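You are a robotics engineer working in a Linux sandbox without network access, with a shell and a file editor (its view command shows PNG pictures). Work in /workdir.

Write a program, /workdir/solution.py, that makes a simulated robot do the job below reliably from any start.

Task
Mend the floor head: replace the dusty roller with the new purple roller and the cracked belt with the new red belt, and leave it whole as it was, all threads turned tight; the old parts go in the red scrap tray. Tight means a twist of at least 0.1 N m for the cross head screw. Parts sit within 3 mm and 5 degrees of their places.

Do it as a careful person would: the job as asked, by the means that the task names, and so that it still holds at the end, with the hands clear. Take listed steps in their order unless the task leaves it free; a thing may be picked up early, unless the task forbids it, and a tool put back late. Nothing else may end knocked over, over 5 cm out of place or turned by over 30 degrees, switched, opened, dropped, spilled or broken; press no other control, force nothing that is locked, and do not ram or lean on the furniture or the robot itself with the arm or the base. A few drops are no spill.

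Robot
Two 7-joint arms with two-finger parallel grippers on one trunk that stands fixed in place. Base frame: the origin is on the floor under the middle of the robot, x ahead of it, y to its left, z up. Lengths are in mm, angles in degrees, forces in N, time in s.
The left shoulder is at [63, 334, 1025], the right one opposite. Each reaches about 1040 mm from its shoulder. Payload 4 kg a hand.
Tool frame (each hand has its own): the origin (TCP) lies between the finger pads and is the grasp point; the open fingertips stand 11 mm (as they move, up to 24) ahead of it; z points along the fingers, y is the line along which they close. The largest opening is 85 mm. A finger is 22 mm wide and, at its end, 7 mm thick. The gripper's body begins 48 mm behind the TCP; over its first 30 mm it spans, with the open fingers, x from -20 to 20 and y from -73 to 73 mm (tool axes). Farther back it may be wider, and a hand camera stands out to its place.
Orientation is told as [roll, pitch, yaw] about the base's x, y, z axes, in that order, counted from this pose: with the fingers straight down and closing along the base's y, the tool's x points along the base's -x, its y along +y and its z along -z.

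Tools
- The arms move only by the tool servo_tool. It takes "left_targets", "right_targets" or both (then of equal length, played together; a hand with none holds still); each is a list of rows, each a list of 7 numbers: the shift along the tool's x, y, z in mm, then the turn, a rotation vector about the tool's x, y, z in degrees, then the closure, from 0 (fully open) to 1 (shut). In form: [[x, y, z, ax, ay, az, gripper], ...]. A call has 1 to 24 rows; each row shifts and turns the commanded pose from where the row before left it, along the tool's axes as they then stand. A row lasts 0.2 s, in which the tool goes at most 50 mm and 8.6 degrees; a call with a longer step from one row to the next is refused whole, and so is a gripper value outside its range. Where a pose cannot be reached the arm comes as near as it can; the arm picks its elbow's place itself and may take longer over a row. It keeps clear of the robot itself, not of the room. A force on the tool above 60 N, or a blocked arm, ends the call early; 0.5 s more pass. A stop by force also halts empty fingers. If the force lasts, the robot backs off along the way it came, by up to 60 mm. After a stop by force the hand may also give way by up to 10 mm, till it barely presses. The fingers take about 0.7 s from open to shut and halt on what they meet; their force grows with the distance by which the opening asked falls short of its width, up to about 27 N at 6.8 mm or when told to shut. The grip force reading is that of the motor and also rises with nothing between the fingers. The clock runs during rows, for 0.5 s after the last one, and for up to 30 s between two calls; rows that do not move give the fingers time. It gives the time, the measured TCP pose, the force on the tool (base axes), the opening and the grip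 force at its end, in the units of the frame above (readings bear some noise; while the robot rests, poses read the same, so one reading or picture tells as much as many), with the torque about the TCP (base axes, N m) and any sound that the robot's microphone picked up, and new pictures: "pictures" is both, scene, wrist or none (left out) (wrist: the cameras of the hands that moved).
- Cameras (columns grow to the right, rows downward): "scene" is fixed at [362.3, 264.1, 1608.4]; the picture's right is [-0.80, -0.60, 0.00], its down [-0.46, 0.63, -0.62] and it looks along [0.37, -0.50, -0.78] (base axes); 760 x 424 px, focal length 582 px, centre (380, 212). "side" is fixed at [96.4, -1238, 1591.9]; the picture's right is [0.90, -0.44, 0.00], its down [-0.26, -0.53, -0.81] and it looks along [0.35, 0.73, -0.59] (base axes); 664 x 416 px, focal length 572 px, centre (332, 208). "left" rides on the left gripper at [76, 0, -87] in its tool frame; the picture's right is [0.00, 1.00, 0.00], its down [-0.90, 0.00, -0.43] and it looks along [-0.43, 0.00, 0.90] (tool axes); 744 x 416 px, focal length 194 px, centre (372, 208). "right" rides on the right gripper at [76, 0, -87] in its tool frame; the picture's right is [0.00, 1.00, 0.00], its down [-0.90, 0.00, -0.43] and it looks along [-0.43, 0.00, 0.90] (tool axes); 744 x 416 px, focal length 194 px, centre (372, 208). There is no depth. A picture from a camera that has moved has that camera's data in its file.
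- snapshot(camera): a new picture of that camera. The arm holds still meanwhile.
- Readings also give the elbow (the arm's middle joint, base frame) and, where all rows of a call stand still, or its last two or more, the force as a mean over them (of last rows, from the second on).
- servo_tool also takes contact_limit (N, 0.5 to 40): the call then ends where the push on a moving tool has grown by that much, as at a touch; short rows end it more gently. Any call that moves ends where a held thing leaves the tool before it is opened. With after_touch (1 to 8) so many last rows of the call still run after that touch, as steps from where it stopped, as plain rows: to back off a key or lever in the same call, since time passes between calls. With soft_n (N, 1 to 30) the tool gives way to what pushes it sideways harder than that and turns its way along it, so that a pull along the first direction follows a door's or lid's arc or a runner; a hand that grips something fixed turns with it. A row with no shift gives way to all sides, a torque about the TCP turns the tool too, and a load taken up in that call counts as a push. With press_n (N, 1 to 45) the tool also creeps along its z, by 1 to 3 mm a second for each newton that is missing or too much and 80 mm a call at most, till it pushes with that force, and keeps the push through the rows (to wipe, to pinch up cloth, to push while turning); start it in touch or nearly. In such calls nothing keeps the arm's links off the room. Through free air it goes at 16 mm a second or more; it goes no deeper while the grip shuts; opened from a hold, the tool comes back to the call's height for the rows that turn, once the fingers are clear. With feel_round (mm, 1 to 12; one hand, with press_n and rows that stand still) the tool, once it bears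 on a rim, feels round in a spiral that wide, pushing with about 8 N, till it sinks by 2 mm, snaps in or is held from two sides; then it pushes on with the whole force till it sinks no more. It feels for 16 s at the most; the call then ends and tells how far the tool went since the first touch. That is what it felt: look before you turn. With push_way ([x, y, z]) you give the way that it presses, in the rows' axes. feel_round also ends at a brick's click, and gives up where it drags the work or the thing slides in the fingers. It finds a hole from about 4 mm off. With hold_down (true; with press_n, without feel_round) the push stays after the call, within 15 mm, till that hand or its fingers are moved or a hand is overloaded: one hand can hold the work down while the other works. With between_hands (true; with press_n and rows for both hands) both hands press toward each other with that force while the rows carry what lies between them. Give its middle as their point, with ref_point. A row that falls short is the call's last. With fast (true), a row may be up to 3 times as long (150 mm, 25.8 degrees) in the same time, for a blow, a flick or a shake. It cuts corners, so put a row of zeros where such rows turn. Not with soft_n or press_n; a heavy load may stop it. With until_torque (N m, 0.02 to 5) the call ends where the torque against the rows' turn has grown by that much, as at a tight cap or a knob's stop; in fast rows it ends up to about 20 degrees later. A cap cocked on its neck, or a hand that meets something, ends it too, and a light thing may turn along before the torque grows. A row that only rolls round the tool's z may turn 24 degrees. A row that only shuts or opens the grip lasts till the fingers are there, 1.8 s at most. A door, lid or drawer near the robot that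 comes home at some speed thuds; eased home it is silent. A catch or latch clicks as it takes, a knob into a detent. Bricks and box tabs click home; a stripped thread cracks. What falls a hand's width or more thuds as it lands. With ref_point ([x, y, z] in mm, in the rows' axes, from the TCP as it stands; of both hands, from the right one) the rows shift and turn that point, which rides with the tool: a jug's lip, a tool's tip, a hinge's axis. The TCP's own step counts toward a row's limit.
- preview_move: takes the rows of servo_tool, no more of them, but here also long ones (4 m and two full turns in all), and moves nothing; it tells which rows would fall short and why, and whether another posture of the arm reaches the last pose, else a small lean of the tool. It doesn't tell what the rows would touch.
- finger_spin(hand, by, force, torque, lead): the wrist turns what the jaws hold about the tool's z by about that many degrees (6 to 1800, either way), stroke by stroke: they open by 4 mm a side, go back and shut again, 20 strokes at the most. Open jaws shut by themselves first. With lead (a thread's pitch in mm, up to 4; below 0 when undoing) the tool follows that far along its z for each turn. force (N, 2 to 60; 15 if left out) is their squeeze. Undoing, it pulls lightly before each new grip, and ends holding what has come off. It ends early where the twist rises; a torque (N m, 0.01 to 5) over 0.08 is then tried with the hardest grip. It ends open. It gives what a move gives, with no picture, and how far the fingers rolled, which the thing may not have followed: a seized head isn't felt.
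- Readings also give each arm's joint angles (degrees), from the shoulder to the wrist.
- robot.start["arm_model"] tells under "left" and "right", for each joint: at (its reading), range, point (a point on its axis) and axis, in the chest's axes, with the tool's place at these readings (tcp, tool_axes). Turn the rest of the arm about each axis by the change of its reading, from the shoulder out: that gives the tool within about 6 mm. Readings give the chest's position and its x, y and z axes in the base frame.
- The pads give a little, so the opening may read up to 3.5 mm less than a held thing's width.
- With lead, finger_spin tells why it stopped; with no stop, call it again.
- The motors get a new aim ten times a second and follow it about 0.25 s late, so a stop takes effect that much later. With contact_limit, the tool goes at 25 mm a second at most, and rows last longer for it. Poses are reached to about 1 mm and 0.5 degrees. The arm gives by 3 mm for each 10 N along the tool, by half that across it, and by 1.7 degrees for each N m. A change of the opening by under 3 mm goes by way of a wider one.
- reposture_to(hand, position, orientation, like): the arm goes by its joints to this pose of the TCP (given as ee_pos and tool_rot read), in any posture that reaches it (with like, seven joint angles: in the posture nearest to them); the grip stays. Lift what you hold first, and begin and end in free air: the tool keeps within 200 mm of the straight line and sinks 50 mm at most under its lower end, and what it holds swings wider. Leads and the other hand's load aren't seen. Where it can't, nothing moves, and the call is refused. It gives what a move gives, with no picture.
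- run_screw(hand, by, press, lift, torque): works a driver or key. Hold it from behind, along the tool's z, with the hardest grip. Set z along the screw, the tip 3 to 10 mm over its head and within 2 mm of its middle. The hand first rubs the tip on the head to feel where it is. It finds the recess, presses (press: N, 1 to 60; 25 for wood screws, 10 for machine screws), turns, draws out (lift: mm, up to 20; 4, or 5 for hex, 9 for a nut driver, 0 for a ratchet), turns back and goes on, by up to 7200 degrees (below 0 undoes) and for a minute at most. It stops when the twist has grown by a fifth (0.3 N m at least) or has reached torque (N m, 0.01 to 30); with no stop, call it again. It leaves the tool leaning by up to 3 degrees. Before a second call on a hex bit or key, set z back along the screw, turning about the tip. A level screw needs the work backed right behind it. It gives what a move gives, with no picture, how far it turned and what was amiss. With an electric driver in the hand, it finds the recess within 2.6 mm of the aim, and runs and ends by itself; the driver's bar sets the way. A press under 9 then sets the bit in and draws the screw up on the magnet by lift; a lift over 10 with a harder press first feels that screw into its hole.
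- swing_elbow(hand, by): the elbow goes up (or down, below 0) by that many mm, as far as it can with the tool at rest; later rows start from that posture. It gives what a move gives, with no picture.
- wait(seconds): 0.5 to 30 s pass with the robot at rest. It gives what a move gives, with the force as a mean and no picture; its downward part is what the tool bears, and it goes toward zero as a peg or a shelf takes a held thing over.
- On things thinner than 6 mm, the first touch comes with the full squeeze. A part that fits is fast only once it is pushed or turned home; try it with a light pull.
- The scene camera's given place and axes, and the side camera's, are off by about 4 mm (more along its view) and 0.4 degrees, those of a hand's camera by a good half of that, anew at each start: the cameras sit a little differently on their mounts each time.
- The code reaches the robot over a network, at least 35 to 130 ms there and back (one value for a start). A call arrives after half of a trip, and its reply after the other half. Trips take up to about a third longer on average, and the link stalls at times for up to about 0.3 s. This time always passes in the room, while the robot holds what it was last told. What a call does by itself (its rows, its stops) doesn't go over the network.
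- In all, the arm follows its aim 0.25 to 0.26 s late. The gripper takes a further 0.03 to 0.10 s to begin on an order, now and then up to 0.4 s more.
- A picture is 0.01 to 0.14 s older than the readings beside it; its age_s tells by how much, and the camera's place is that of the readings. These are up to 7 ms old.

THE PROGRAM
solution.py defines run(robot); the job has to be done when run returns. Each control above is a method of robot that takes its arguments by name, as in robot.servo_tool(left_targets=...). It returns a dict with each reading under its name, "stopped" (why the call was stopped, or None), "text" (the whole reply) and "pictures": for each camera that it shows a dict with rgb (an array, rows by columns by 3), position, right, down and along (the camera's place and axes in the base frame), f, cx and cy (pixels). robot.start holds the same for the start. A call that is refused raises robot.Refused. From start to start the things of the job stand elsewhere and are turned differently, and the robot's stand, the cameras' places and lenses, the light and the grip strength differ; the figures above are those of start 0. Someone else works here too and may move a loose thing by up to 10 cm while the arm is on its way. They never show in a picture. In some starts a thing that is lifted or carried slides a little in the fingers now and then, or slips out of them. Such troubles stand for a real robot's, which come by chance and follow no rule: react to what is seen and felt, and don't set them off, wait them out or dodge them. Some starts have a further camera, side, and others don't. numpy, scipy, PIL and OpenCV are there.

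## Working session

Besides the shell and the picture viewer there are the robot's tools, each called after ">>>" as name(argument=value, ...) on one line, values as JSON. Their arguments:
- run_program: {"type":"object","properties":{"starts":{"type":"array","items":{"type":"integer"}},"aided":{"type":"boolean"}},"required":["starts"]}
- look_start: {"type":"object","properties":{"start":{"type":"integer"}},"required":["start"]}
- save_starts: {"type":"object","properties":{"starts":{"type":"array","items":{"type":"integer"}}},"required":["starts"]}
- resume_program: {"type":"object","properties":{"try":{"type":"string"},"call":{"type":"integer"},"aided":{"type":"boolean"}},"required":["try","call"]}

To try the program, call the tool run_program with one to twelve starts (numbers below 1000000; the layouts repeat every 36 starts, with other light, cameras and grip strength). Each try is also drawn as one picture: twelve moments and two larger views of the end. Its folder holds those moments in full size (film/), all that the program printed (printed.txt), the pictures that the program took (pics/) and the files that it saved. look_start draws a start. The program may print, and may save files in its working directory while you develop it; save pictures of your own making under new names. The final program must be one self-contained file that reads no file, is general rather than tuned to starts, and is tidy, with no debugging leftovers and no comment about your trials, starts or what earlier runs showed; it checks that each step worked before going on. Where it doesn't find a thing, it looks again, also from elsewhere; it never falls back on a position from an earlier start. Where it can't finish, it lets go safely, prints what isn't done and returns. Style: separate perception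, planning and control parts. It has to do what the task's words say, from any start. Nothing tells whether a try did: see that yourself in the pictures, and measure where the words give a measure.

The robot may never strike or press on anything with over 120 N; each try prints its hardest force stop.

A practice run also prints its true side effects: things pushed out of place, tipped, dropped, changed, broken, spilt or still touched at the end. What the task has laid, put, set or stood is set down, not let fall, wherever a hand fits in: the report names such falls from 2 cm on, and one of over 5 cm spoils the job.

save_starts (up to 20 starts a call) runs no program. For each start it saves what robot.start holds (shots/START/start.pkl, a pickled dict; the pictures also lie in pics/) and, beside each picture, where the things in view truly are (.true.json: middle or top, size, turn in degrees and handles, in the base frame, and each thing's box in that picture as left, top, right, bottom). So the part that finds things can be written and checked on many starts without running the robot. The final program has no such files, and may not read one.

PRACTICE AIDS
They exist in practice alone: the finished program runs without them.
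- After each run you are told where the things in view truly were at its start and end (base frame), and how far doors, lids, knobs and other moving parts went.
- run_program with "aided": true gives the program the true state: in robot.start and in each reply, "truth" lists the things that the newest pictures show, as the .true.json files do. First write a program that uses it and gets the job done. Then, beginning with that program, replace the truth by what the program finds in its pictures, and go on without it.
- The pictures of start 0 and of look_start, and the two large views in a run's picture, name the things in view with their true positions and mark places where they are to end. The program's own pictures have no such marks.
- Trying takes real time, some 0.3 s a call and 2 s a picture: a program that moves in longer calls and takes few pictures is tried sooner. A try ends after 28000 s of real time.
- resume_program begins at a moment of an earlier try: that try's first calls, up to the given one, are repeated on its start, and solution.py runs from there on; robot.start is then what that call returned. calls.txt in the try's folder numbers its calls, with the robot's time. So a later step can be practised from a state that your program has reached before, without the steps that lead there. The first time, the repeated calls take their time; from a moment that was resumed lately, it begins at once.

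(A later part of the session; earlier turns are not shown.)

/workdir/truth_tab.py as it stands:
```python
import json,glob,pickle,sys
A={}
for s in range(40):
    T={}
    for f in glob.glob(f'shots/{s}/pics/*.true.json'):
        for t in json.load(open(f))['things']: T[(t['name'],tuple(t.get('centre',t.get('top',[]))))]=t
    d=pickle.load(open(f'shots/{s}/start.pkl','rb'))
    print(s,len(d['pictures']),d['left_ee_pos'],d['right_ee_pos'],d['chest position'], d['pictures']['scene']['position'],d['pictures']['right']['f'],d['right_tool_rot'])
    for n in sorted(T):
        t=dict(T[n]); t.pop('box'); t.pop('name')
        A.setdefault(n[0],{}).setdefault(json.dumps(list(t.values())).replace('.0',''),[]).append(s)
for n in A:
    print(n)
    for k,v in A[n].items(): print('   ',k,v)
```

```bash
cd /workdir; sed -i "s/t.pop('box')/t.pop('box',0)/" truth_tab.py; python3 truth_tab.py
```

```text
0 4 [375.8, -16.8, 1092.6] [467.1, -492.1, 1093.2] [0.1, 0.0, 1024.7] [ 362.3  264.1 1608.4] 193.9 [0.0, 0.0, 0.0]
1 4 [375.8, 13.8, 1012.6] [467.0, -418.5, 1032.7] [-0.1, 0.2, 1024.9] [ 349.2 -936.3 1473.2] 193.9 [0.0, -0.1, 0.0]
2 4 [374.0, 41.7, 1046.1] [522.7, -427.4, 1042.3] [0.1, 0.2, 1024.8] [ 388.2  302.2 1515.2] 193.9 [0.0, 0.0, 0.0]
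3 4 [374.5, 35.0, 1052.2] [464.9, -420.8, 1034.4] [0.0, 0.2, 1024.6] [ 441.2  349.1 1509.2] 193.9 [0.0, -0.1, 0.0]
4 4 [376.1, -4.3, 1038.7] [511.6, -418.9, 983.9] [-0.0, 0.3, 1024.8] [ 836.  -744.7 1644.5] 193.9 [0.0, 0.0, 0.0]
5 4 [376.5, 2.5, 1040.2] [437.0, -552.8, 1062.0] [-0.0, 0.1, 1024.7] [ 409.5  288.  1479.6] 193.9 [0.0, 0.0, 0.0]
6 4 [458.7, 33.8, 998.9] [454.9, -357.0, 1055.9] [-0.0, 0.2, 1024.9] [  -79.  -1519.2  1784.3] 193.9 [0.0, -0.1, 0.0]
7 4 [458.0, 40.4, 997.8] [462.6, -411.6, 1079.2] [0.1, -0.1, 1024.7] [ 268.9 -978.6 1321.9] 193.9 [0.0, -0.1, 0.0]
8 4 [542.9, 25.6, 1088.6] [520.3, -543.8, 1005.3] [-0.0, -0.1, 1024.7] [  85.  -843.2 1347.6] 193.9 [0.0, 0.0, 0.0]
9 4 [455.2, 63.9, 1090.2] [551.4, -512.2, 1010.3] [-0.0, -0.0, 1025.0] [ -602.8 -1620.5  2027.9] 193.9 [0.0, -0.1, 0.0]
10 4 [542.4, 27.4, 1075.2] [531.5, -407.5, 1033.5] [-0.0, 0.0, 1024.8] [  161.3 -1157.6  1597.6] 193.9 [0.0, -0.1, 0.0]
11 4 [372.9, 48.9, 1041.2] [487.5, -488.3, 994.2] [0.1, -0.1, 1024.8] [ 431.1  324.7 1522.8] 193.9 [0.0, 0.0, 0.0]
12 4 [376.5, -4.9, 1054.0] [483.0, -399.4, 987.2] [0.0, 0.1, 1024.9] [ 181.  -985.2 1870.3] 193.9 [0.1, 0.0, -0.1]
13 4 [375.1, -29.5, 1004.3] [405.8, -530.4, 1093.2] [0.1, 0.1, 1024.8] [ 284.6 -977.8 1481.1] 193.9 [0.0, 0.0, 0.0]
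14 4 [576.4, 45.8, 1043.0] [539.4, -524.9, 995.8] [-0.1, 0.0, 1024.8] [ 172.2  123.  1526.2] 193.9 [0.0, -0.1, 0.0]
15 4 [375.9, 14.0, 1034.6] [483.7, -461.4, 1024.7] [-0.1, -0.0, 1024.9] [ 293.4  664.6 1570.1] 193.9 [0.0, 0.0, 0.0]
16 4 [376.0, 11.5, 989.1] [426.8, -337.0, 1092.7] [0.1, -0.1, 1024.8] [ 241.3 -990.8 1369. ] 193.9 [0.0, -0.1, -0.1]
17 4 [540.6, 56.8, 1082.6] [404.0, -464.1, 1065.3] [-0.0, 0.0, 1024.7] [ 309.  -931.6 1384.5] 193.9 [0.0, 0.0, 0.0]
18 4 [538.4, 73.0, 1038.7] [478.3, -407.4, 1031.8] [-0.0, -0.1, 1024.9] [ 435.3 -914.8 1440.5] 193.9 [0.0, -0.1, 0.0]
19 4 [376.1, -6.3, 988.5] [491.9, -570.5, 1022.7] [0.1, 0.0, 1024.9] [ 440.4  228.7 1595.7] 193.9 [0.0, 0.0, 0.0]
20 4 [534.7, 96.3, 1018.2] [496.1, -399.5, 1016.3] [-0.0, -0.2, 1024.8] [  266.3 -1264.1  1495. ] 193.9 [0.0, 0.0, 0.0]
21 4 [456.2, 57.6, 1015.0] [491.5, -569.7, 987.0] [-0.1, 0.0, 1024.7] [ 646.4  374.5 1494.7] 193.9 [0.0, 0.0, 0.0]
22 4 [376.1, -6.1, 1037.1] [414.2, -470.6, 1079.0] [-0.1, -0.1, 1024.8] [ 334.6  293.3 1521.1] 193.9 [0.0, 0.0, 0.0]
23 4 [375.4, -20.6, 1044.2] [485.5, -435.8, 1024.3] [-0.1, 0.1, 1024.9] [ 462.9  403.  1456.6] 193.9 [0.0, 0.0, 0.0]
24 4 [373.4, 44.9, 1025.8] [448.5, -438.5, 1032.7] [-0.0, -0.1, 1024.9] [ 414.   230.8 1635.4] 193.9 [0.1, 0.0, 0.0]
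25 4 [543.3, 2.8, 1068.0] [471.3, -430.3, 1032.6] [0.1, -0.1, 1024.8] [  104.2 -1207.2  1581.8] 193.9 [0.0, 0.0, 0.0]
26 4 [373.3, 47.5, 1036.8] [457.1, -429.2, 1066.7] [0.0, 0.0, 1024.8] [ 303.5 -924.  1417.4] 193.9 [0.0, -0.1, 0.0]
27 4 [375.7, 17.8, 1033.1] [536.6, -527.7, 1006.8] [0.0, 0.1, 1024.8] [  -94.4 -1190.3  2053.7] 193.9 [0.0, 0.0, 0.0]
28 4 [375.7, -16.7, 994.0] [468.2, -427.2, 1018.2] [0.0, 0.1, 1025.1] [ 365.   294.6 1446.9] 193.9 [0.0, 0.0, 0.0]
29 4 [373.9, 41.7, 1049.2] [475.0, -470.0, 1093.0] [-0.1, -0.2, 1024.7] [ 403.6  278.6 1538. ] 193.9 [0.0, 0.0, 0.0]
30 4 [542.8, -26.2, 1080.7] [493.9, -561.8, 992.5] [0.1, -0.1, 1024.9] [ 535.6  329.4 1427.4] 193.9 [0.0, 0.0, 0.0]
31 4 [376.2, 6.5, 1023.9] [550.7, -428.1, 1016.0] [-0.0, 0.1, 1024.6] [ 780.3  364.5 1497.6] 193.9 [0.0, 0.0, 0.0]
32 4 [376.1, -7.7, 1004.7] [516.4, -474.8, 988.5] [0.1, -0.1, 1024.9] [ 397.8  301.9 1565.5] 193.9 [0.0, 0.0, 0.0]
33 4 [376.6, -2.6, 1023.3] [513.6, -409.9, 991.2] [0.0, -0.1, 1024.8] [ 394.7  189.6 1599.9] 193.9 [0.0, -0.1, 0.0]
34 4 [458.9, 29.8, 987.1] [490.3, -508.5, 1080.3] [0.1, 0.1, 1024.7] [  24.1  180.  1874.6] 193.9 [0.0, 0.0, 0.0]
35 4 [374.0, 39.4, 1057.3] [477.5, -422.6, 1075.1] [0.1, -0.1, 1024.8] [ 343.  -997.5 1397.9] 193.9 [0.0, -0.1, 0.0]
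36 4 [376.2, 3.5, 1001.0] [514.8, -548.7, 990.7] [-0.0, -0.1, 1024.7] [  87.8 -872.6 1420.7] 193.9 [0.0, 0.0, 0.0]
37 4 [376.1, 12.7, 1007.7] [557.2, -437.7, 983.6] [0.2, 0.2, 1024.9] [ 349.6  289.9 1545. ] 193.9 [0.0, 0.0, 0.0]
38 4 [541.9, 37.2, 1081.2] [509.8, -365.4, 1031.1] [0.1, -0.0, 1024.9] [ 247.7 -942.6 1335.8] 193.9 [0.0, -0.1, 0.0]
39 4 [540.3, 57.1, 1063.2] [444.8, -478.1, 1085.0] [0.1, -0.1, 1024.7] [  -93.8 -1462.7  1811.6] 193.9 [0.0, 0.0, 0.0]
cross head screw
    [[693, -188, 781], [11, 11, 13], -90, 0, [775, 788]] [0, 2, 3, 4, 9, 11, 12, 14, 19, 21, 22, 23, 24, 25, 29, 32, 33, 35, 37]
    [[741, -205, 781], [11, 11, 13], -90, 0, [775, 788]] [2, 3, 11, 12, 14, 19, 21, 22, 23, 24, 29, 32, 33, 35, 37]
    [[693, -354, 781], [11, 11, 13], -90, 0, [775, 788]] [3, 20, 33, 37]
    [[693, -404, 781], [11, 11, 13], -90, 0, [775, 788]] [5, 30]
    [[693, -238, 781], [11, 11, 13], -90, 0, [775, 788]] [5, 13, 28, 30]
    [[741, -255, 781], [11, 11, 13], -90, 0, [775, 788]] [5, 13, 28, 30]
    [[741, -340, 781], [11, 11, 13], -90, 0, [775, 788]] [11, 14, 21]
dusty roller
    [[647, -253, 760], [220, 37, 37], -90, 0, [742, 779]] [0, 1, 2, 3, 4, 6, 7, 8, 9, 10, 11, 12, 14, 15, 16, 17, 18, 19, 20, 21, 22, 23, 24, 25, 26, 27, 29, 31, 32, 33, 35, 36, 37, 38, 39]
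    [[647, -303, 760], [220, 37, 37], -90, 0, [742, 779]] [5, 13, 28, 30, 34]
electric cross screwdriver
    [[829, -460, 879], [42, 42, 134], -90, 0, [812, 946]] [0, 1, 2, 3, 4, 6, 7, 8, 9, 10, 11, 12, 14, 15, 18, 19, 20, 21, 23, 24, 25, 26, 27, 29, 31, 32, 33, 35, 36, 37, 38, 39]
    [[829, -510, 879], [42, 42, 134], -90, 0, [812, 946]] [5, 28, 30, 34]
green bristle strip
    [[660, -725, 785], [23, 9, 119], -90, 0, [726, 845]] [0, 1, 2, 3, 4, 8, 9, 10, 11, 12, 14, 15, 18, 19, 20, 21, 23, 24, 25, 27, 29, 31, 32, 33, 36, 37, 39]
    [[710, -725, 785], [23, 9, 119], -90, 0, [726, 845]] [2, 4, 8, 9, 10, 11, 12, 14, 15, 19, 21, 23, 27, 31, 32, 33, 36, 37]
    [[660, -775, 785], [23, 9, 119], -90, 0, [726, 845]] [5, 30, 34]
    [[710, -775, 785], [23, 9, 119], -90, 0, [726, 845]] [5, 30]
grey sole plate
    [[685, -263, 786], [210, 136, 22], -90, 0, [775, 797]] [0, 1, 2, 3, 4, 6, 7, 8, 9, 10, 11, 12, 14, 15, 16, 17, 18, 19, 20, 21, 22, 23, 24, 25, 26, 27, 29, 31, 32, 33, 35, 36, 37, 38, 39]
    [[685, -313, 786], [210, 136, 22], -90, 0, [775, 797]] [5, 13, 28, 30, 34]
purple roller
    [[513, -279, 738], [220, 37, 37], 88, 0, [720, 757]] [0, 36]
    [[552, -248, 743], [220, 37, 37], -90, 0, [724, 761]] [1, 3, 4, 6, 7, 8, 9, 11, 12, 14, 16, 17, 18, 19, 21, 22, 23, 24, 25, 26, 27, 29, 31, 32, 33, 35, 37, 39]
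    [[694, -57, 738], [220, 37, 37], 170, 0, [720, 757]] [2, 38]
    [[552, -298, 743], [220, 37, 37], -90, 0, [724, 761]] [5, 13, 28, 30, 34]
    [[674, -68, 738], [220, 37, 37], 6, 0, [720, 757]] [10]
    [[717, -46, 738], [220, 37, 37], -3, 0, [720, 757]] [15]
    [[604, -30, 738], [220, 37, 37], -28, 0, [720, 757]] [20]
red belt
    [[584, -435, 741], [9, 88, 31], -90, 2, [723, 758]] [0, 10, 26, 29, 31, 32, 35, 36]
    [[619, -402, 733], [9, 88, 31], 72, 6, [713, 752]] [1, 37]
    [[504, -199, 724], [9, 88, 31], -110, 90, [720, 729]] [2, 38]
    [[611, -476, 733], [9, 88, 31], -113, 6, [713, 752]] [3, 39]
    [[544, -407, 733], [9, 88, 31], 82, 6, [713, 752]] [4]
    [[584, -485, 741], [9, 88, 31], -90, 2, [723, 758]] [5, 28, 30]
    [[535, -479, 724], [9, 88, 31], -5, 90, [720, 729]] [6]
    [[500, -442, 724], [9, 88, 31], 11, 90, [720, 729]] [7]
    [[499, -424, 724], [9, 88, 31], -29, 90, [720, 729]] [8]
    [[842, -364, 724], [9, 88, 31], -87, 90, [720, 729]] [9]
    [[503, -303, 724], [9, 88, 31], -38, 90, [720, 729]] [11]
    [[629, -394, 724], [9, 88, 31], -94, 90, [720, 729]] [12]
    [[753, -462, 733], [9, 88, 31], 52, 6, [713, 752]] [13]
    [[627, -402, 733], [9, 88, 31], -84, 6, [713, 752]] [14]
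    [[582, -404, 724], [9, 88, 31], -30, 90, [720, 729]] [15]
    [[827, -327, 724], [9, 88, 31], 52, 90, [720, 729]] [16]
    [[593, -390, 724], [9, 88, 31], -122, 90, [720, 729]] [17]
    [[509, -340, 724], [9, 88, 31], -124, 90, [720, 729]] [18]
    [[841, -357, 724], [9, 88, 31], 41, 90, [720, 729]] [19]
    [[539, -486, 724], [9, 88, 31], 148, 90, [720, 729]] [20]
    [[617, -486, 733], [9, 88, 31], 106, 6, [713, 752]] [21]
    [[567, -397, 733], [9, 88, 31], -68, 6, [713, 752]] [22]
    [[583, -389, 724], [9, 88, 31], -51, 90, [720, 729]] [23]
    [[754, -431, 733], [9, 88, 31], -10, 6, [713, 752]] [24]
    [[593, -332, 724], [9, 88, 31], 73, 90, [720, 729]] [25]
    [[771, -438, 733], [9, 88, 31], -157, 6, [713, 752]] [27]
    [[527, -449, 733], [9, 88, 31], 8, 6, [713, 752]] [33]
    [[566, -533, 724], [9, 88, 31], 171, 90, [720, 729]] [34]
red scrap tray
    [[658, -570, 732], [110, 255, 24], -90, 0, [720, 744]] [0, 1, 2, 3, 4, 6, 7, 8, 9, 10, 11, 12, 14, 15, 17, 18, 19, 20, 21, 22, 23, 24, 25, 26, 27, 29, 31, 32, 33, 35, 36, 37, 38, 39]
    [[658, -620, 732], [110, 255, 24], -90, 0, [720, 744]] [5, 28, 30, 34]
scrap
    [[658, -570, 724], [104, 249], -90] [0, 1, 2, 3, 4, 6, 7, 8, 9, 10, 11, 12, 14, 15, 16, 17, 18, 19, 20, 21, 22, 23, 24, 25, 26, 27, 29, 31, 32, 33, 35, 36, 37, 38, 39]
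    [[658, -620, 724], [104, 249], -90] [5, 13, 28, 30, 34]
yellow belt cover
    [[685, -146, 767], [42, 136, 55], -90, 0, [740, 795]] [0, 1, 2, 3, 4, 6, 7, 8, 9, 10, 11, 12, 14, 15, 16, 17, 18, 19, 20, 21, 22, 23, 24, 25, 26, 27, 29, 31, 32, 33, 35, 36, 37, 38, 39]
    [[685, -196, 767], [42, 136, 55], -90, 0, [740, 795]] [5, 13, 28, 30, 34]
yellow bristle strip
    [[610, -725, 785], [23, 9, 119], -90, 0, [726, 845]] [0, 1, 2, 3, 4, 8, 9, 10, 11, 12, 14, 15, 17, 18, 19, 20, 21, 22, 23, 24, 25, 26, 27, 29, 31, 32, 33, 35, 36, 37, 38, 39]
    [[760, -725, 785], [23, 9, 119], -90, 0, [726, 845]] [4, 8, 9, 15, 19, 21, 27, 31, 32, 33, 36]
    [[610, -775, 785], [23, 9, 119], -90, 0, [726, 845]] [5, 13, 28, 30, 34]
    [[760, -775, 785], [23, 9, 119], -90, 0, [726, 845]] [30]
electric cross screwdriver shaft
    [[828, -460, 775], "turns", [01, 0, 1], [828, -460, 726], 0, [0, 360]] [2, 3, 8, 9, 10, 11, 18, 19, 20, 23, 25, 36, 37, 38]
    [[828, -510, 775], "turns", [01, 0, 1], [828, -510, 726], 0, [0, 360]] [28]
way bar (green end pushed in: it drives in; red: o
    [[834, -460, 828], "slides", [-1, 0, 01], -5, [-5, 5]] [2, 3, 8, 9, 10, 11, 14, 18, 20, 23, 25, 31, 35, 37, 38]
    [[834, -510, 828], "slides", [-1, 0, 01], -5, [-5, 5]] [28, 30, 34]
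address label
    [[713, 250, 795], [90, 70, 0], -90, 0, [795, 796]] [6, 7, 8, 9, 10, 14, 17, 18, 20, 21, 25, 38, 39]
    [[713, 200, 795], [90, 70, 0], -90, 0, [795, 796]] [28, 34]
label feeder
    [[761, 250, 757], [120, 118, 75], -90, 0, [720, 795]] [6, 7, 10, 17, 18, 20, 38, 39]
    [[761, 200, 757], [120, 118, 75], -90, 0, [720, 795]] [34]
blue mailer right inner wall
    [[560, 381, 721], [[560, 357, 721]], "turns", [-1, 0, 0], [560, 412, 721], 0, [90, 0]] [18, 20]
    [[560, 331, 721], [[560, 308, 721]], "turns", [-1, 0, 0], [560, 362, 721], 0, [90, 0]] [34]
blue mailer right wall top
    [[560, 365, 721], "turns", [-1, 0, 0], [560, 369, 721], 0, [90, 0]] [34]
```

```bash
cd /workdir; python3 - <<'E'
import json,glob
seen=set()
for f in glob.glob('shots/2/pics/*.true.json'):
    for t in json.load(open(f))['things']:
        if ('way' in t['name'] or 'shaft' in t['name']) and t['name'] not in seen: print(t); seen.add(t['name'])
E
cat > lib0.py <<'E'
import numpy as np, json, pickle
from scipy.spatial.transform import Rotation as Rot
from PIL import Image
R0=np.diag([-1.,1.,-1.])
def rpy(r,p,y): return Rot.from_euler('xyz',[r,p,y],degrees=True).as_matrix()@R0
def to_rpy(R): return Rot.from_matrix(R@R0).as_euler('xyz',degrees=True)
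class Arm:
    def __init__(s,robot,side):
        s.r=robot; s.side=side; s.last=robot.start; s.g=0.0 if robot.start[side+'_gripper_width']>83 else 1-robot.start[side+'_gripper_width']/85
        if robot.start[side+'_finger_force']>15: s.g=1.0
    def rd(s,k): return s.last[s.side+'_'+k]
    @property
    def p(s): return np.array(s.rd('ee_pos'),float)
    @property
    def R(s): return rpy(*s.rd('tool_rot'))
    def show(s,tag=''):
        L=s.last
        extra=[l for l in L['text'].split('\n') if not l.startswith(('left_','right_','chest','t:'))]
        print(tag,s.side[0],'t',L['t'],s.rd('ee_pos'),s.rd('tool_rot'),'F',s.rd('contact_force'),'M',s.rd('moment'),'w',s.rd('gripper_width'),s.rd('finger_force'),'|',' / '.join(extra)[:700])
    def rows(s,rows,**k):
        s.last=s.r.servo_tool(**{s.side+'_targets':[[float(v) for v in r] for r in rows]},**k); return s.last
    def move(s,p=None,R=None,g=None,step=45,astep=8,tag='',**k):
        p0,Ra=s.p,s.R
        p=p0 if p is None else np.array(p,float); R=Ra if R is None else R
        if g is not None: s.g=g
        rv=Rot.from_matrix(Ra.T@R).as_rotvec()
        n=max(1,int(np.ceil(max(np.linalg.norm(p-p0)/step,np.degrees(np.linalg.norm(rv))/astep))))
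        rows=[]
        for i in range(n):
            Ri=Ra@Rot.from_rotvec(rv*i/n).as_matrix()
            rows.append([*(Ri.T@(p-p0)/n),*np.degrees(rv/n),s.g])
        for i in range(0,n,24):
            s.rows(rows[i:i+24],**k)
            if s.last['stopped']: break
        s.show(tag or 'mv')
        return s.last
    def rel(s,d,**k): return s.move(s.p+np.array(d,float),**k)
    def grip(s,w):
        s.g=float(np.clip(1-w/85,0,1)); s.rows([[0,0,0,0,0,0,s.g]]); s.show('grip')
    def snap(s,name,cam=None):
        o=s.r.snapshot(camera=cam or s.side); P=o['pictures'][cam or s.side]
        Image.fromarray(P['rgb']).save(name+'.png')
        d={k:np.asarray(v).tolist() for k,v in P.items() if k!='rgb'}; d['tcp']=s.rd('ee_pos'); d['rot']=s.rd('tool_rot'); d['truth']=o.get('truth')
        json.dump(d,open(name+'.json','w'))
        return o
E
cat > x.py <<'E'
def run(robot):
    A=Arm(robot,'right')
    A.move([600,-260,1000],rpy(0,0,0)); A.snap('a0')
    A.move([700,-220,960],rpy(0,-35,0)); A.snap('board')
    A.move([760,-220,930],rpy(0,-40,0)); A.snap('board2')
    A.move([700,-250,900],rpy(0,0,0)); o=A.snap('a1'); print(o.keys()); print(o['text']); print(o['truth'])
    A.move([700,-250,830],rpy(0,0,0)); A.snap('a2')
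    A.move([700,-150,830],rpy(0,0,0)); A.snap('a3')
    A.move([560,-250,830],rpy(0,0,0)); 
    A.move([560,-250,790],rpy(0,0,0)); A.snap('a4')
    A.move([560,-140,790],rpy(0,0,0)); A.snap('a5')
    A.move([560,-350,790],rpy(0,0,0)); A.snap('a6')
    A.move([584,-435,790],rpy(0,0,0)); A.snap('a7')
    A.move([584,-435,790],rpy(0,0,90)); A.snap('a8')
    A.move([690,-440,820],rpy(0,0,0)); A.snap('a9')
    A.move([760,-460,850],rpy(0,-30,0)); A.snap('a10')
    A.move([700,-500,900],rpy(0,0,0))
    A.move([800,-560,850],rpy(0,-20,75)); A.snap('a11')
    A.snap('s1','scene');A.snap('s2','side')
E
cat lib0.py x.py > solution.py
```

```text
{'name': 'way bar (green end pushed in: it drives in; red: o', 'centre': [834.0, -460.0, 828.0], 'moves': 'slides', 'axis': [-1.0, 0.0, 0.01], 'now': -5.0, 'shut_open': [-5.0, 5.0]}
{'name': 'electric cross screwdriver shaft', 'centre': [828.0, -460.0, 775.0], 'moves': 'turns', 'axis': [0.01, 0.0, 1.0], 'pivot': [828.0, -460.0, 726.0], 'now': 0.0, 'shut_open': [0.0, 360.0]}
```

>>> run_program(starts=[26], aided=true)

```text
start 26: the program ran to its end; ended at 30 s after 32 calls; force stops 0; side effects: none; picture: runs/003_start26/film.png
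truly, at the start (base frame, mm): purple roller middle [552.0, -248.0, 743.0], turned -90.0 degrees; red belt middle [584.0, -435.0, 741.0], turned -90.0 degrees; yellow belt cover middle [685.0, -146.0, 767.0], turned -90.0 degrees; grey sole plate middle [685.0, -263.0, 786.0], turned -90.0 degrees; dusty roller middle [647.0, -253.0, 760.0], turned -90.0 degrees; scrap top [658.0, -570.0, 724.0], turned -90.0 degrees; electric cross screwdriver middle [829.0, -460.0, 879.0], turned -90.0 degrees; red scrap tray middle [658.0, -570.0, 732.0], turned -90.0 degrees; yellow bristle strip middle [610.0, -725.0, 785.0], turned -90.0 degrees
truly, at the end (base frame, mm): purple roller middle [552.0, -248.0, 743.0], turned -90.0 degrees; red belt middle [584.0, -435.0, 741.0], turned -90.0 degrees; yellow belt cover middle [685.0, -146.0, 767.0], turned -90.0 degrees; grey sole plate middle [685.0, -263.0, 786.0], turned -90.0 degrees; cross head screw middle [693.0, -188.0, 781.0], turned -90.0 degrees; cross head screw middle [693.0, -354.0, 781.0], turned -90.0 degrees; dusty roller middle [647.0, -253.0, 760.0], turned -90.0 degrees; scrap top [658.0, -570.0, 724.0], turned -90.0 degrees; electric cross screwdriver middle [829.0, -460.0, 879.0], turned -90.0 degrees; way bar (green end pushed in: it drives in; red: o middle [834.0, -460.0, 828.0], slid to -5.0 (shut -5.0, open 5.0); electric cross screwdriver shaft middle [828.0, -460.0, 775.0], turned to 0.0 degrees (shut 0.0, open 360.0); red scrap tray middle [658.0, -570.0, 732.0], turned -90.0 degrees; yellow bristle strip middle [760.0, -725.0, 785.0], turned -90.0 degrees; green bristle strip middle [710.0, -725.0, 785.0], turned -90.0 degrees; green bristle strip middle [660.0, -725.0, 785.0], turned -90.0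 degrees; yellow bristle strip middle [610.0, -725.0, 785.0], turned -90.0 degrees
truly, parts that move: way bar (green end pushed in: it drives in; red: o slides from -5 (shut) to 5 (open) mm: -5 at the start, -5 to -5 on the way, -5 at the end; electric cross screwdriver shaft turns from 0 (shut) to 360 (open) degrees: 0 at the start, 0 to 0 on the way, 0 at the end
haft', 'centre': [828.0, -460.0, 775.0], 'moves': 'turns', 'axis': [0.01, 0.0, 1.0], 'pivot': [828.0, -460.0, 726.0], 'now': 0.0, 'shut_open': [0.0, 360.0]}, {'name': 'red scrap tray', 'centre': [658.0, -570.0, 732.0], 'size': [110.0, 255.0, 24.0], 'yaw': -90.0, 'tilt': 0, 'foot_top_z': [720.0, 744.0]}]
mv r t 8.0 [699.4, -248.3, 831.9] [0.2, 0.1, 0.0] F [-0.1, 0.2, 1.2] M [-0.01, 0.0, -0.01] w 85.5 0.0 | right joints allow a turn about the tool's z of: [10.0, -360.0]
mv r t 9.3 [702.4, -150.3, 829.0] [-0.2, -0.1, -0.1] F [0.2, -0.7, 0.0] M [0.06, 0.04, 0.0] w 85.5 0.0 | right joints allow a turn about the tool's z of: [0.0, -360.0]
mv r t 11.0 [556.1, -251.4, 828.1] [0.1, -0.2, 0.0] F [-1.3, 0.0, -0.3] M [0.01, 0.01, 0.01] w 85.5 0.0 | right joints allow a turn about the tool's z of: [30.0, -360.0]
mv r t 11.8 [561.3, -249.7, 789.9] [0.0, 0.1, -0.1] F [0.3, -0.5, 0.7] M [-0.02, 0.05, -0.02] w 85.5 0.2 | right joints allow a turn about the tool's z of: [30.0, -360.0]
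mv r t 13.8 [560.3, -140.1, 790.5] [0.0, 0.0, 0.0] F [-0.4, 0.8, -0.1] M [0.01, 0.0, -0.04] w 85.5 0.0 | right joints allow a turn about the tool's z of: [10.0, -360.0]
mv r t 16.3 [562.8, -350.0, 787.9] [0.1, 0.0, 0.1] F [-0.4, 0.1, -0.3] M [-0.02, 0.01, 0.01] w 85.5 0.1 | right joints allow a turn about the tool's z of: [50.0, -360.0]
mv r t 17.6 [584.9, -437.1, 791.2] [0.2, 0.1, 0.1] F [-0.4, -0.3, -0.2] M [0.0, 0.0, 0.0] w 85.5 0.1 | right joints allow a turn about the tool's z of: [50.0, -360.0]
mv r t 20.7 [582.6, -431.4, 790.9] [0.1, 0.3, 89.9] F [-0.8, -0.1, 0.1] M [-0.05, 0.01, 0.0] w 85.5 0.0 | right joints allow a turn about the tool's z of: [140.0, -300.0]
mv r t 24.6 [690.5, -440.6, 820.4] [0.1, 0.1, 0.2] F [-0.3, -0.1, -0.5] M [-0.02, 0.02, 0.02] w 85.5 0.1 | right joints allow a turn about the tool's z of: [30.0, -360.0]
mv r t 26.1 [760.7, -460.4, 850.7] [0.1, -30.1, -0.1] F [0.2, -0.1, 0.5] M [-0.01, -0.02, -0.01] w 85.5 0.0 | right joints allow a turn about the tool's z of: [60.0, -360.0]
mv r t 27.7 [699.0, -499.8, 899.0] [-0.1, -0.4, -0.1] F [-0.1, 0.5, 0.0] M [-0.04, -0.01, 0.02] w 85.5 0.1 | right joints allow a turn about the tool's z of: [30.0, -350.0]
mv r t 29.9 [763.2, -538.1, 866.7] [2.9, -13.2, 48.1] F [0.2, -0.4, -0.7] M [0.02, 0.0, -0.04] w 85.5 0.1 | right hand out of reach, approached as far as the arm can: row 7 (row 7: joint 4 at its end (1 is at the shoulder); short by 7.0 mm and 4.0 degrees) / right joints allow a turn about the tool's z of: [60.0, -280.0]
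```

```bash
cd /workdir; ls runs/003_start26 runs/003_start26/*/ | head -70; head -c 2500 runs/003_start26/printed.txt; head -5 runs/003_start26/calls.txt
cat > mont.py <<'E'
import sys
from PIL import Image
# usage: mont.py out cols scale files[:x0,y0,x1,y1]
out,cols,sc=sys.argv[1],int(sys.argv[2]),float(sys.argv[3])
ims=[]
for f in sys.argv[4:]:
    f,*c=f.split(':'); im=Image.open(f).convert('RGB')
    if c: im=im.crop(tuple(map(int,c[0].split(','))))
    ims.append(im.resize((int(im.width*sc),int(im.height*sc)),Image.LANCZOS))
w=max(i.width for i in ims);h=max(i.height for i in ims)
W=Image.new('RGB',(w*cols,h*((len(ims)+cols-1)//cols)))
for i,im in enumerate(ims): W.paste(im,(w*(i%cols),h*(i//cols)))
W.save('/workdir/pics/'+out+'.png')
E
cd runs/003_start26; python3 ../../mont.py m 2 1.3 board.png board2.png a1.png a2.png a3.png a4.png; python3 ../../mont.py a 2 1.3 a5.png a6.png a7.png a8.png a9.png a10.png
```

```text
runs/003_start26:
a0.json
a0.png
a1.json
a1.png
a10.json
a10.png
a11.json
a11.png
a2.json
a2.png
a3.json
a3.png
a4.json
a4.png
a5.json
a5.png
a6.json
a6.png
a7.json
a7.png
a8.json
a8.png
a9.json
a9.png
board.json
board.png
board2.json
board2.png
calls.txt
film
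film.png
pics
printed.txt
s1.json
s1.png
s2.json
s2.png
solution.py

runs/003_start26/film/:
00_0s.png
01_7s.png
02_7s.png
03_14s.png
04_14s.png
05_21s.png
06_21s.png
07_26s.png
08_26s.png
09_30s.png
10_30s.png
11_30s.png

runs/003_start26/pics/:
000_left.json
000_left.png
000_right.json
000_right.png
000_scene.json
000_scene.png
000_side.json
000_side.png
002_right.json
002_right.png
004_right.json
004_right.png
006_right.json
006_right.png
009_right.json
mv r t 1.9 [597.7, -257.7, 999.1] [-0.1, 0.1, 0.0] F [0.3, 0.5, -1.0] M [0.01, -0.02, 0.01] w 85.5 0.1 | right joints allow a turn about the tool's z of: [20.0, -360.0]
mv r t 3.8 [700.8, -221.3, 961.3] [0.2, -34.8, -0.1] F [-0.2, -0.3, 0.0] M [0.0, -0.01, 0.0] w 85.5 0.0 | right joints allow a turn about the tool's z of: [30.0, -360.0]
mv r t 4.9 [761.8, -221.0, 928.8] [-0.4, -40.2, 0.3] F [-0.2, -0.2, -0.1] M [-0.01, 0.03, -0.01] w 85.5 0.0 | right joints allow a turn about the tool's z of: [40.0, -360.0]
mv r t 6.8 [698.5, -250.2, 900.3] [0.0, 0.0, 0.0] F [0.0, -0.1, 0.3] M [0.02, -0.01, -0.02] w 85.5 0.0 | right joints allow a turn about the tool's z of: [10.0, -360.0]
dict_keys(['stopped', 'text', 'taken', 'truth', 'pictures'])
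taken
[{'name': 'purple roller', 'centre': [552.0, -248.0, 743.0], 'size': [220.0, 37.0, 37.0], 'yaw': -90.0, 'tilt': 0, 'foot_top_z': [724.0, 761.0]}, {'name': 'red belt', 'centre': [584.0, -435.0, 741.0], 'size': [9.0, 88.0, 31.0], 'yaw': -90.0, 'tilt': 2, 'foot_top_z': [723.0, 758.0]}, {'name': 'yellow belt cover', 'centre': [685.0, -146.0, 767.0], 'size': [42.0, 136.0, 55.0], 'yaw': -90.0, 'tilt': 0, 'foot_top_z': [740.0, 795.0]}, {'name': 'grey sole plate', 'centre': [685.0, -263.0, 786.0], 'size': [210.0, 136.0, 22.0], 'yaw': -90.0, 'tilt': 0, 'foot_top_z': [775.0, 797.0]}, {'name': 'cross head screw', 'centre': [693.0, -188.0, 781.0], 'size': [11.0, 11.0, 13.0], 'yaw': -90.0, 'tilt': 0, 'foot_top_z': [775.0, 788.0]}, {'name': 'cross head screw', 'centre': [693.0, -354.0, 781.0], 'size': [11.0, 11.0, 13.0], 'yaw': -90.0, 'tilt': 0, 'foot_top_z': [775.0, 788.0]}, {'name': 'cross head screw', 'centre': [741.0, -205.0, 781.0], 'size': [11.0, 11.0, 13.0], 'yaw': -90.0, 'tilt': 0, 'foot_top_z': [775.0, 788.0]}, {'name': 'cross head screw', 'centre': [741.0, -340.0, 781.0], 'size': [11.0, 11.0, 13.0], 'yaw': -90.0, 'tilt': 0, 'foot_top_z': [775.0, 788.0]}, {'name': 'dusty roller', 'centre': [647.0, -253.0, 760.0], 'size': [220.0, 37.0, 37.0], 'yaw': -90.0, 'tilt': 0, 'foot_top_z': [742.0, 779.0]}, {'name': 'scrap', 'top': [658.0, -570.0, 724.0], 'size': [104.0, 249.0], 'yaw': -90.0}, {'name': 'leaflet', 'centre': [897.0, -170.0, 868.0], 'size': [420.0, 115.0, 296.0], 'yaw': -89.0, 'tilt': 0, 'foot_top_z': [720.0, 1016.0]}, {'name': 'electric cross screwdriver', 'centre': [829.0, -460.0, 879.0], 'size': [42.0, 42.0, 134.0], 'yaw': -90.0, 'tilt': 0, 'foot_top_z': [812.0, 946.0]}, {'name': 'way bar (green end pushed in: it drives 1 1.9 s servo_tool
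2 2.0 s snapshot
3 3.8 s servo_tool
4 3.8 s snapshot
5 4.9 s servo_tool
```

View /workdir/pics/m.png

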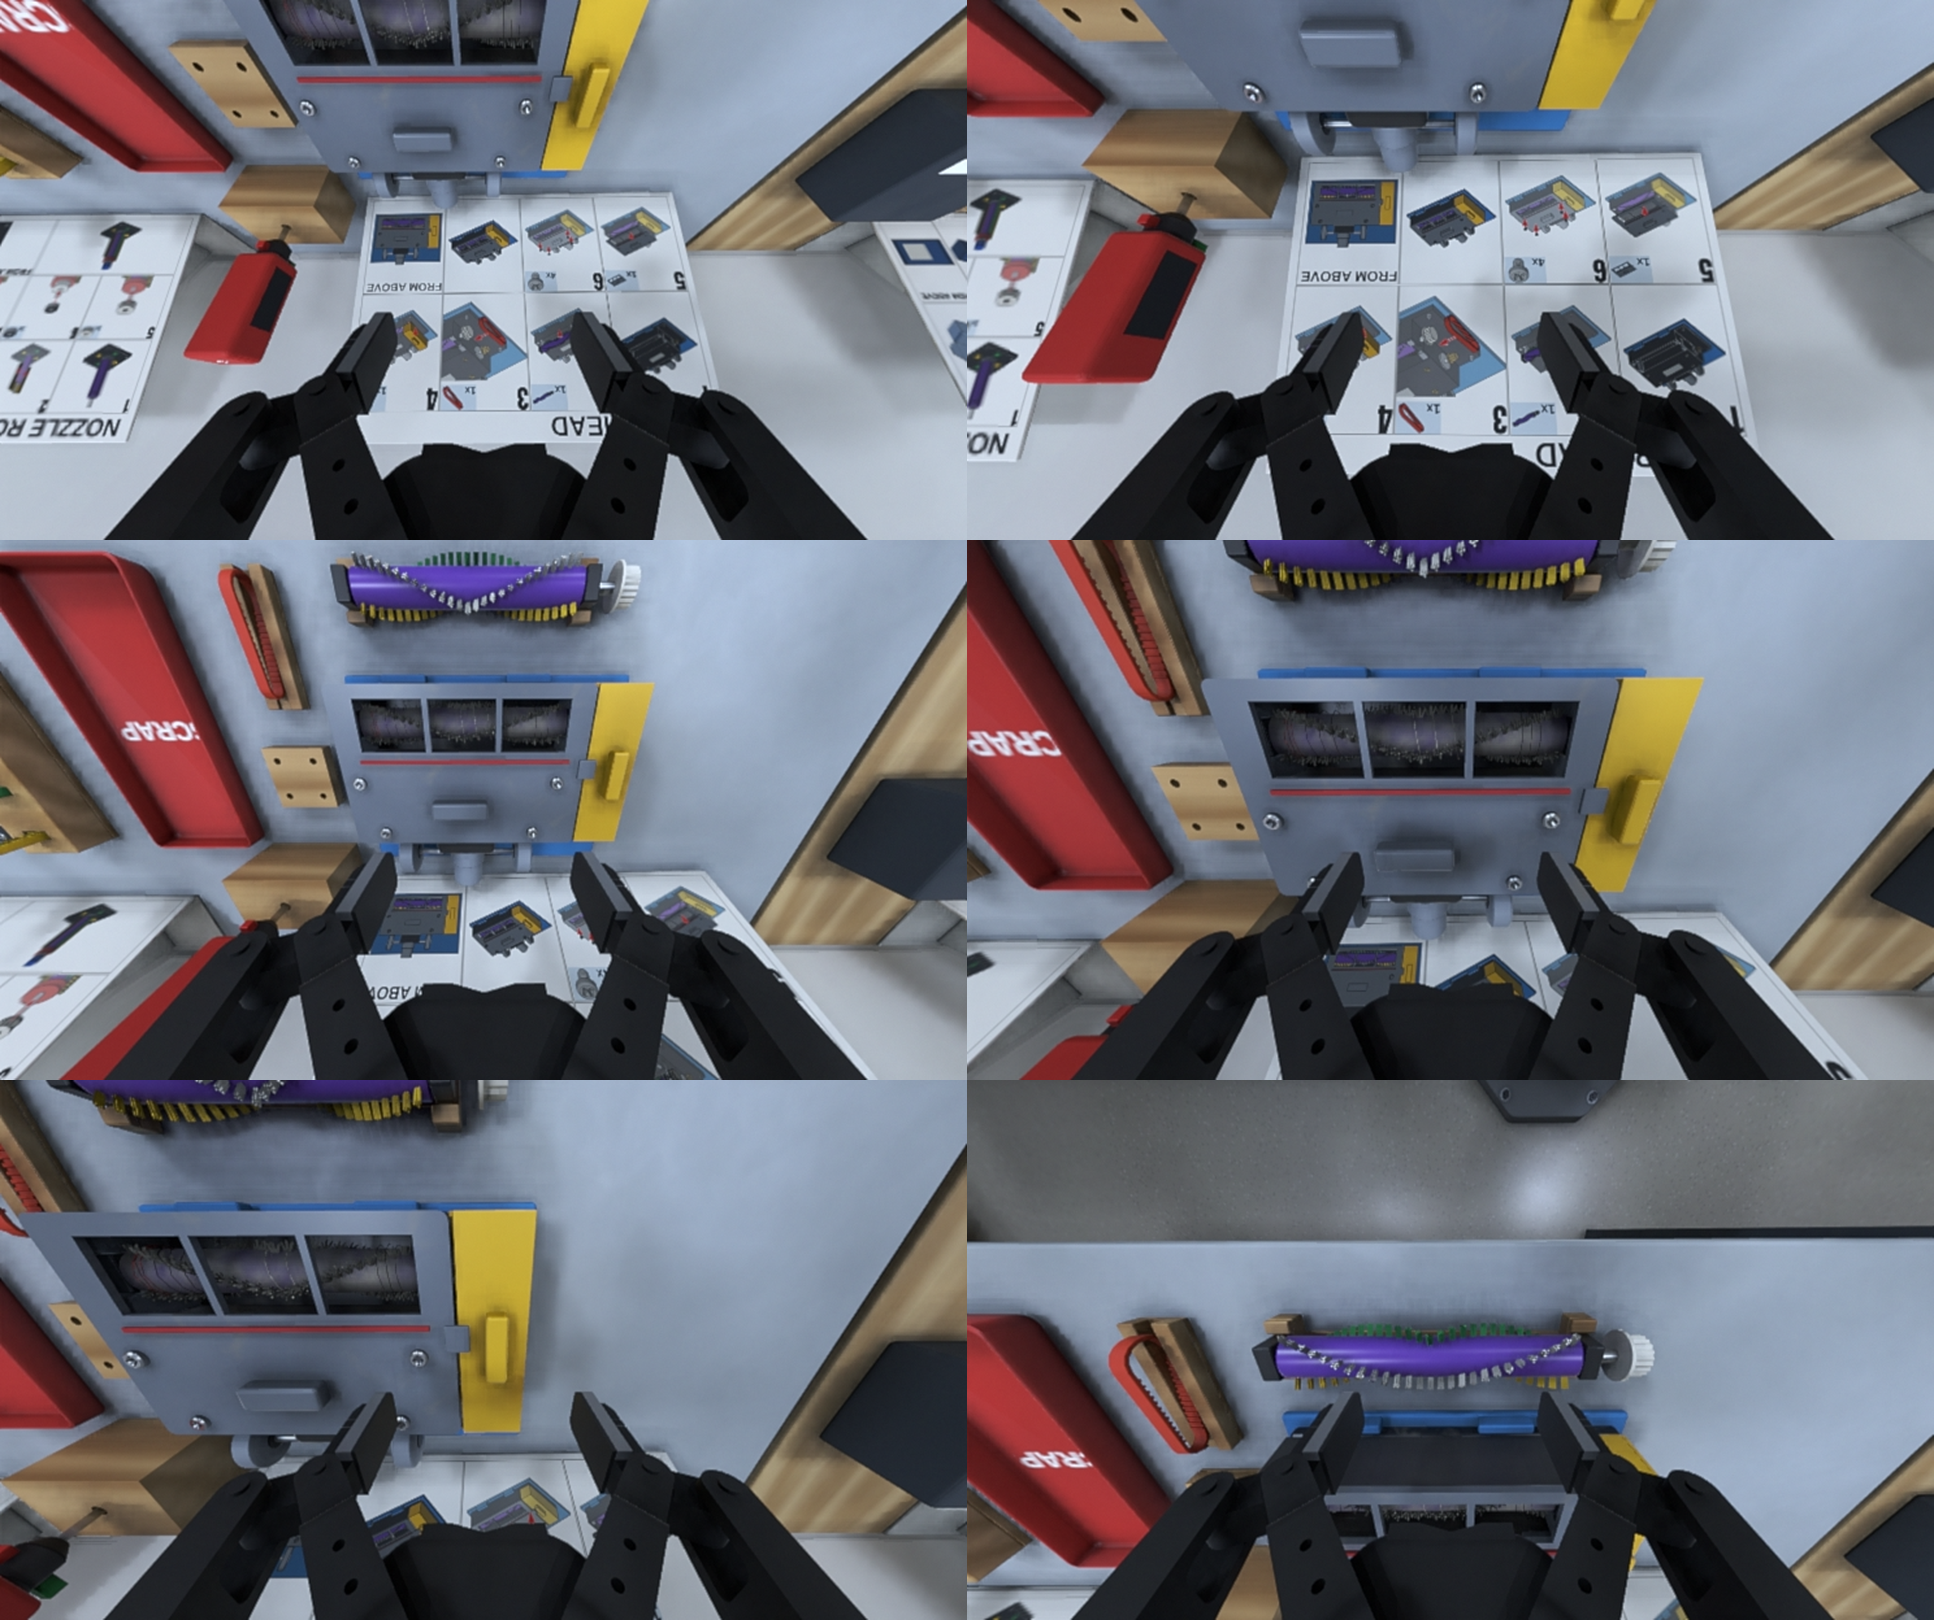

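View /workdir/pics/a.png

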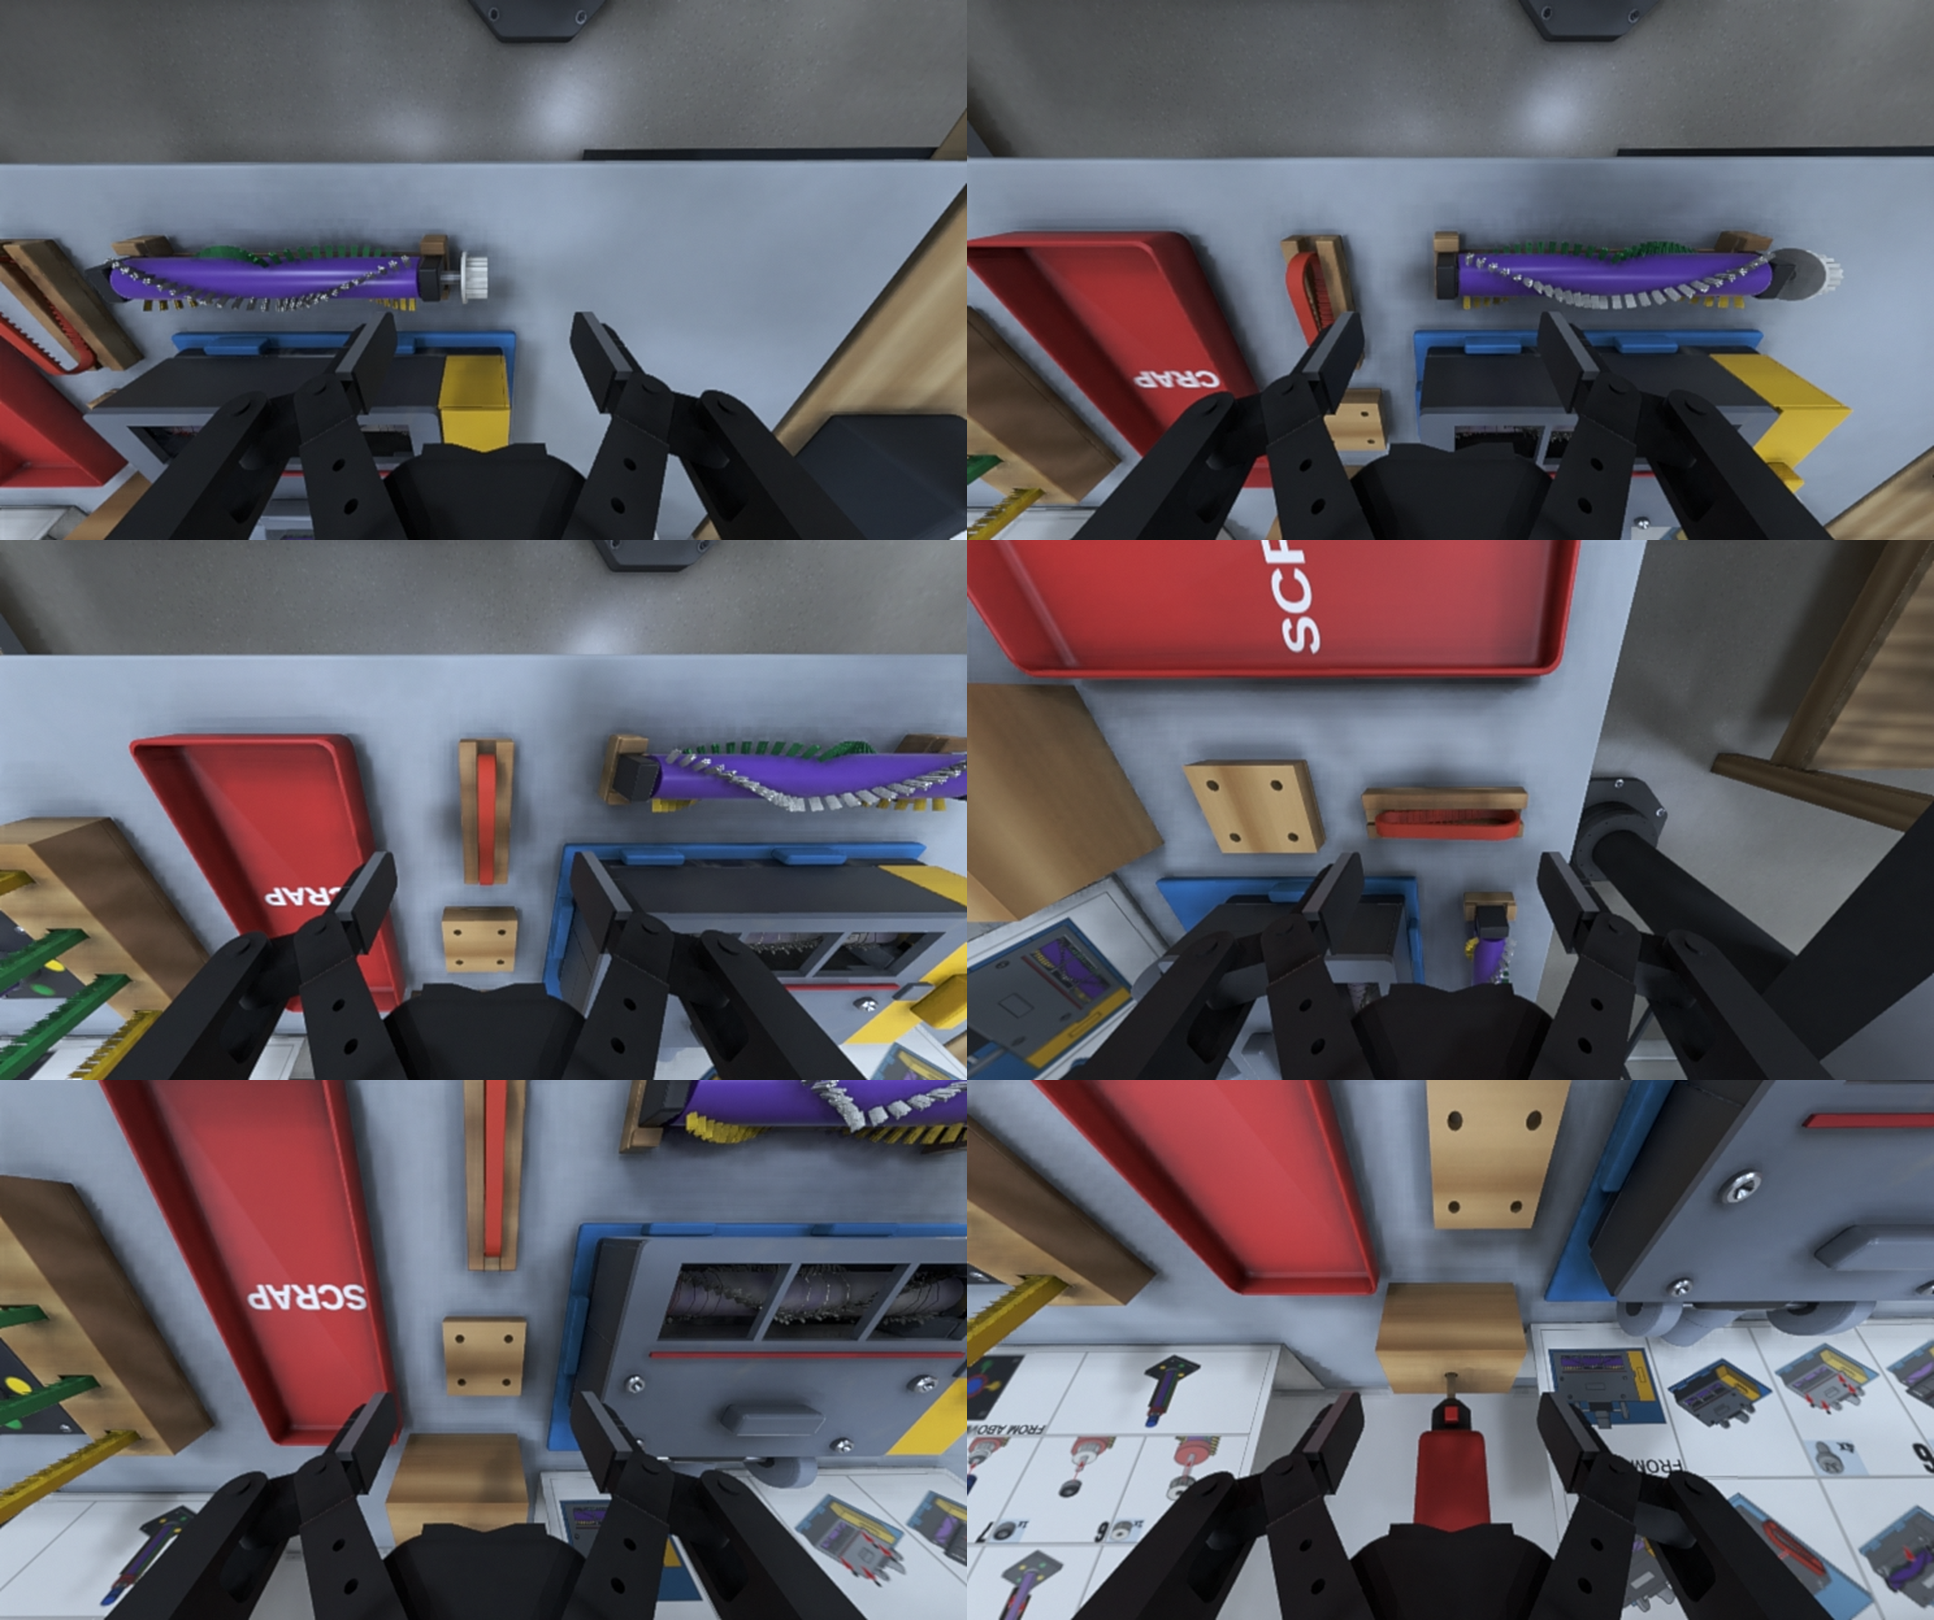

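```bash
cd /workdir/runs/003_start26; python3 -c "
from PIL import Image
Image.open('board2.png').crop((230,110,620,360)).rotate(180).resize((1560,1000),Image.LANCZOS).save('/workdir/pics/a.png')"
```

```text
(no output)
```

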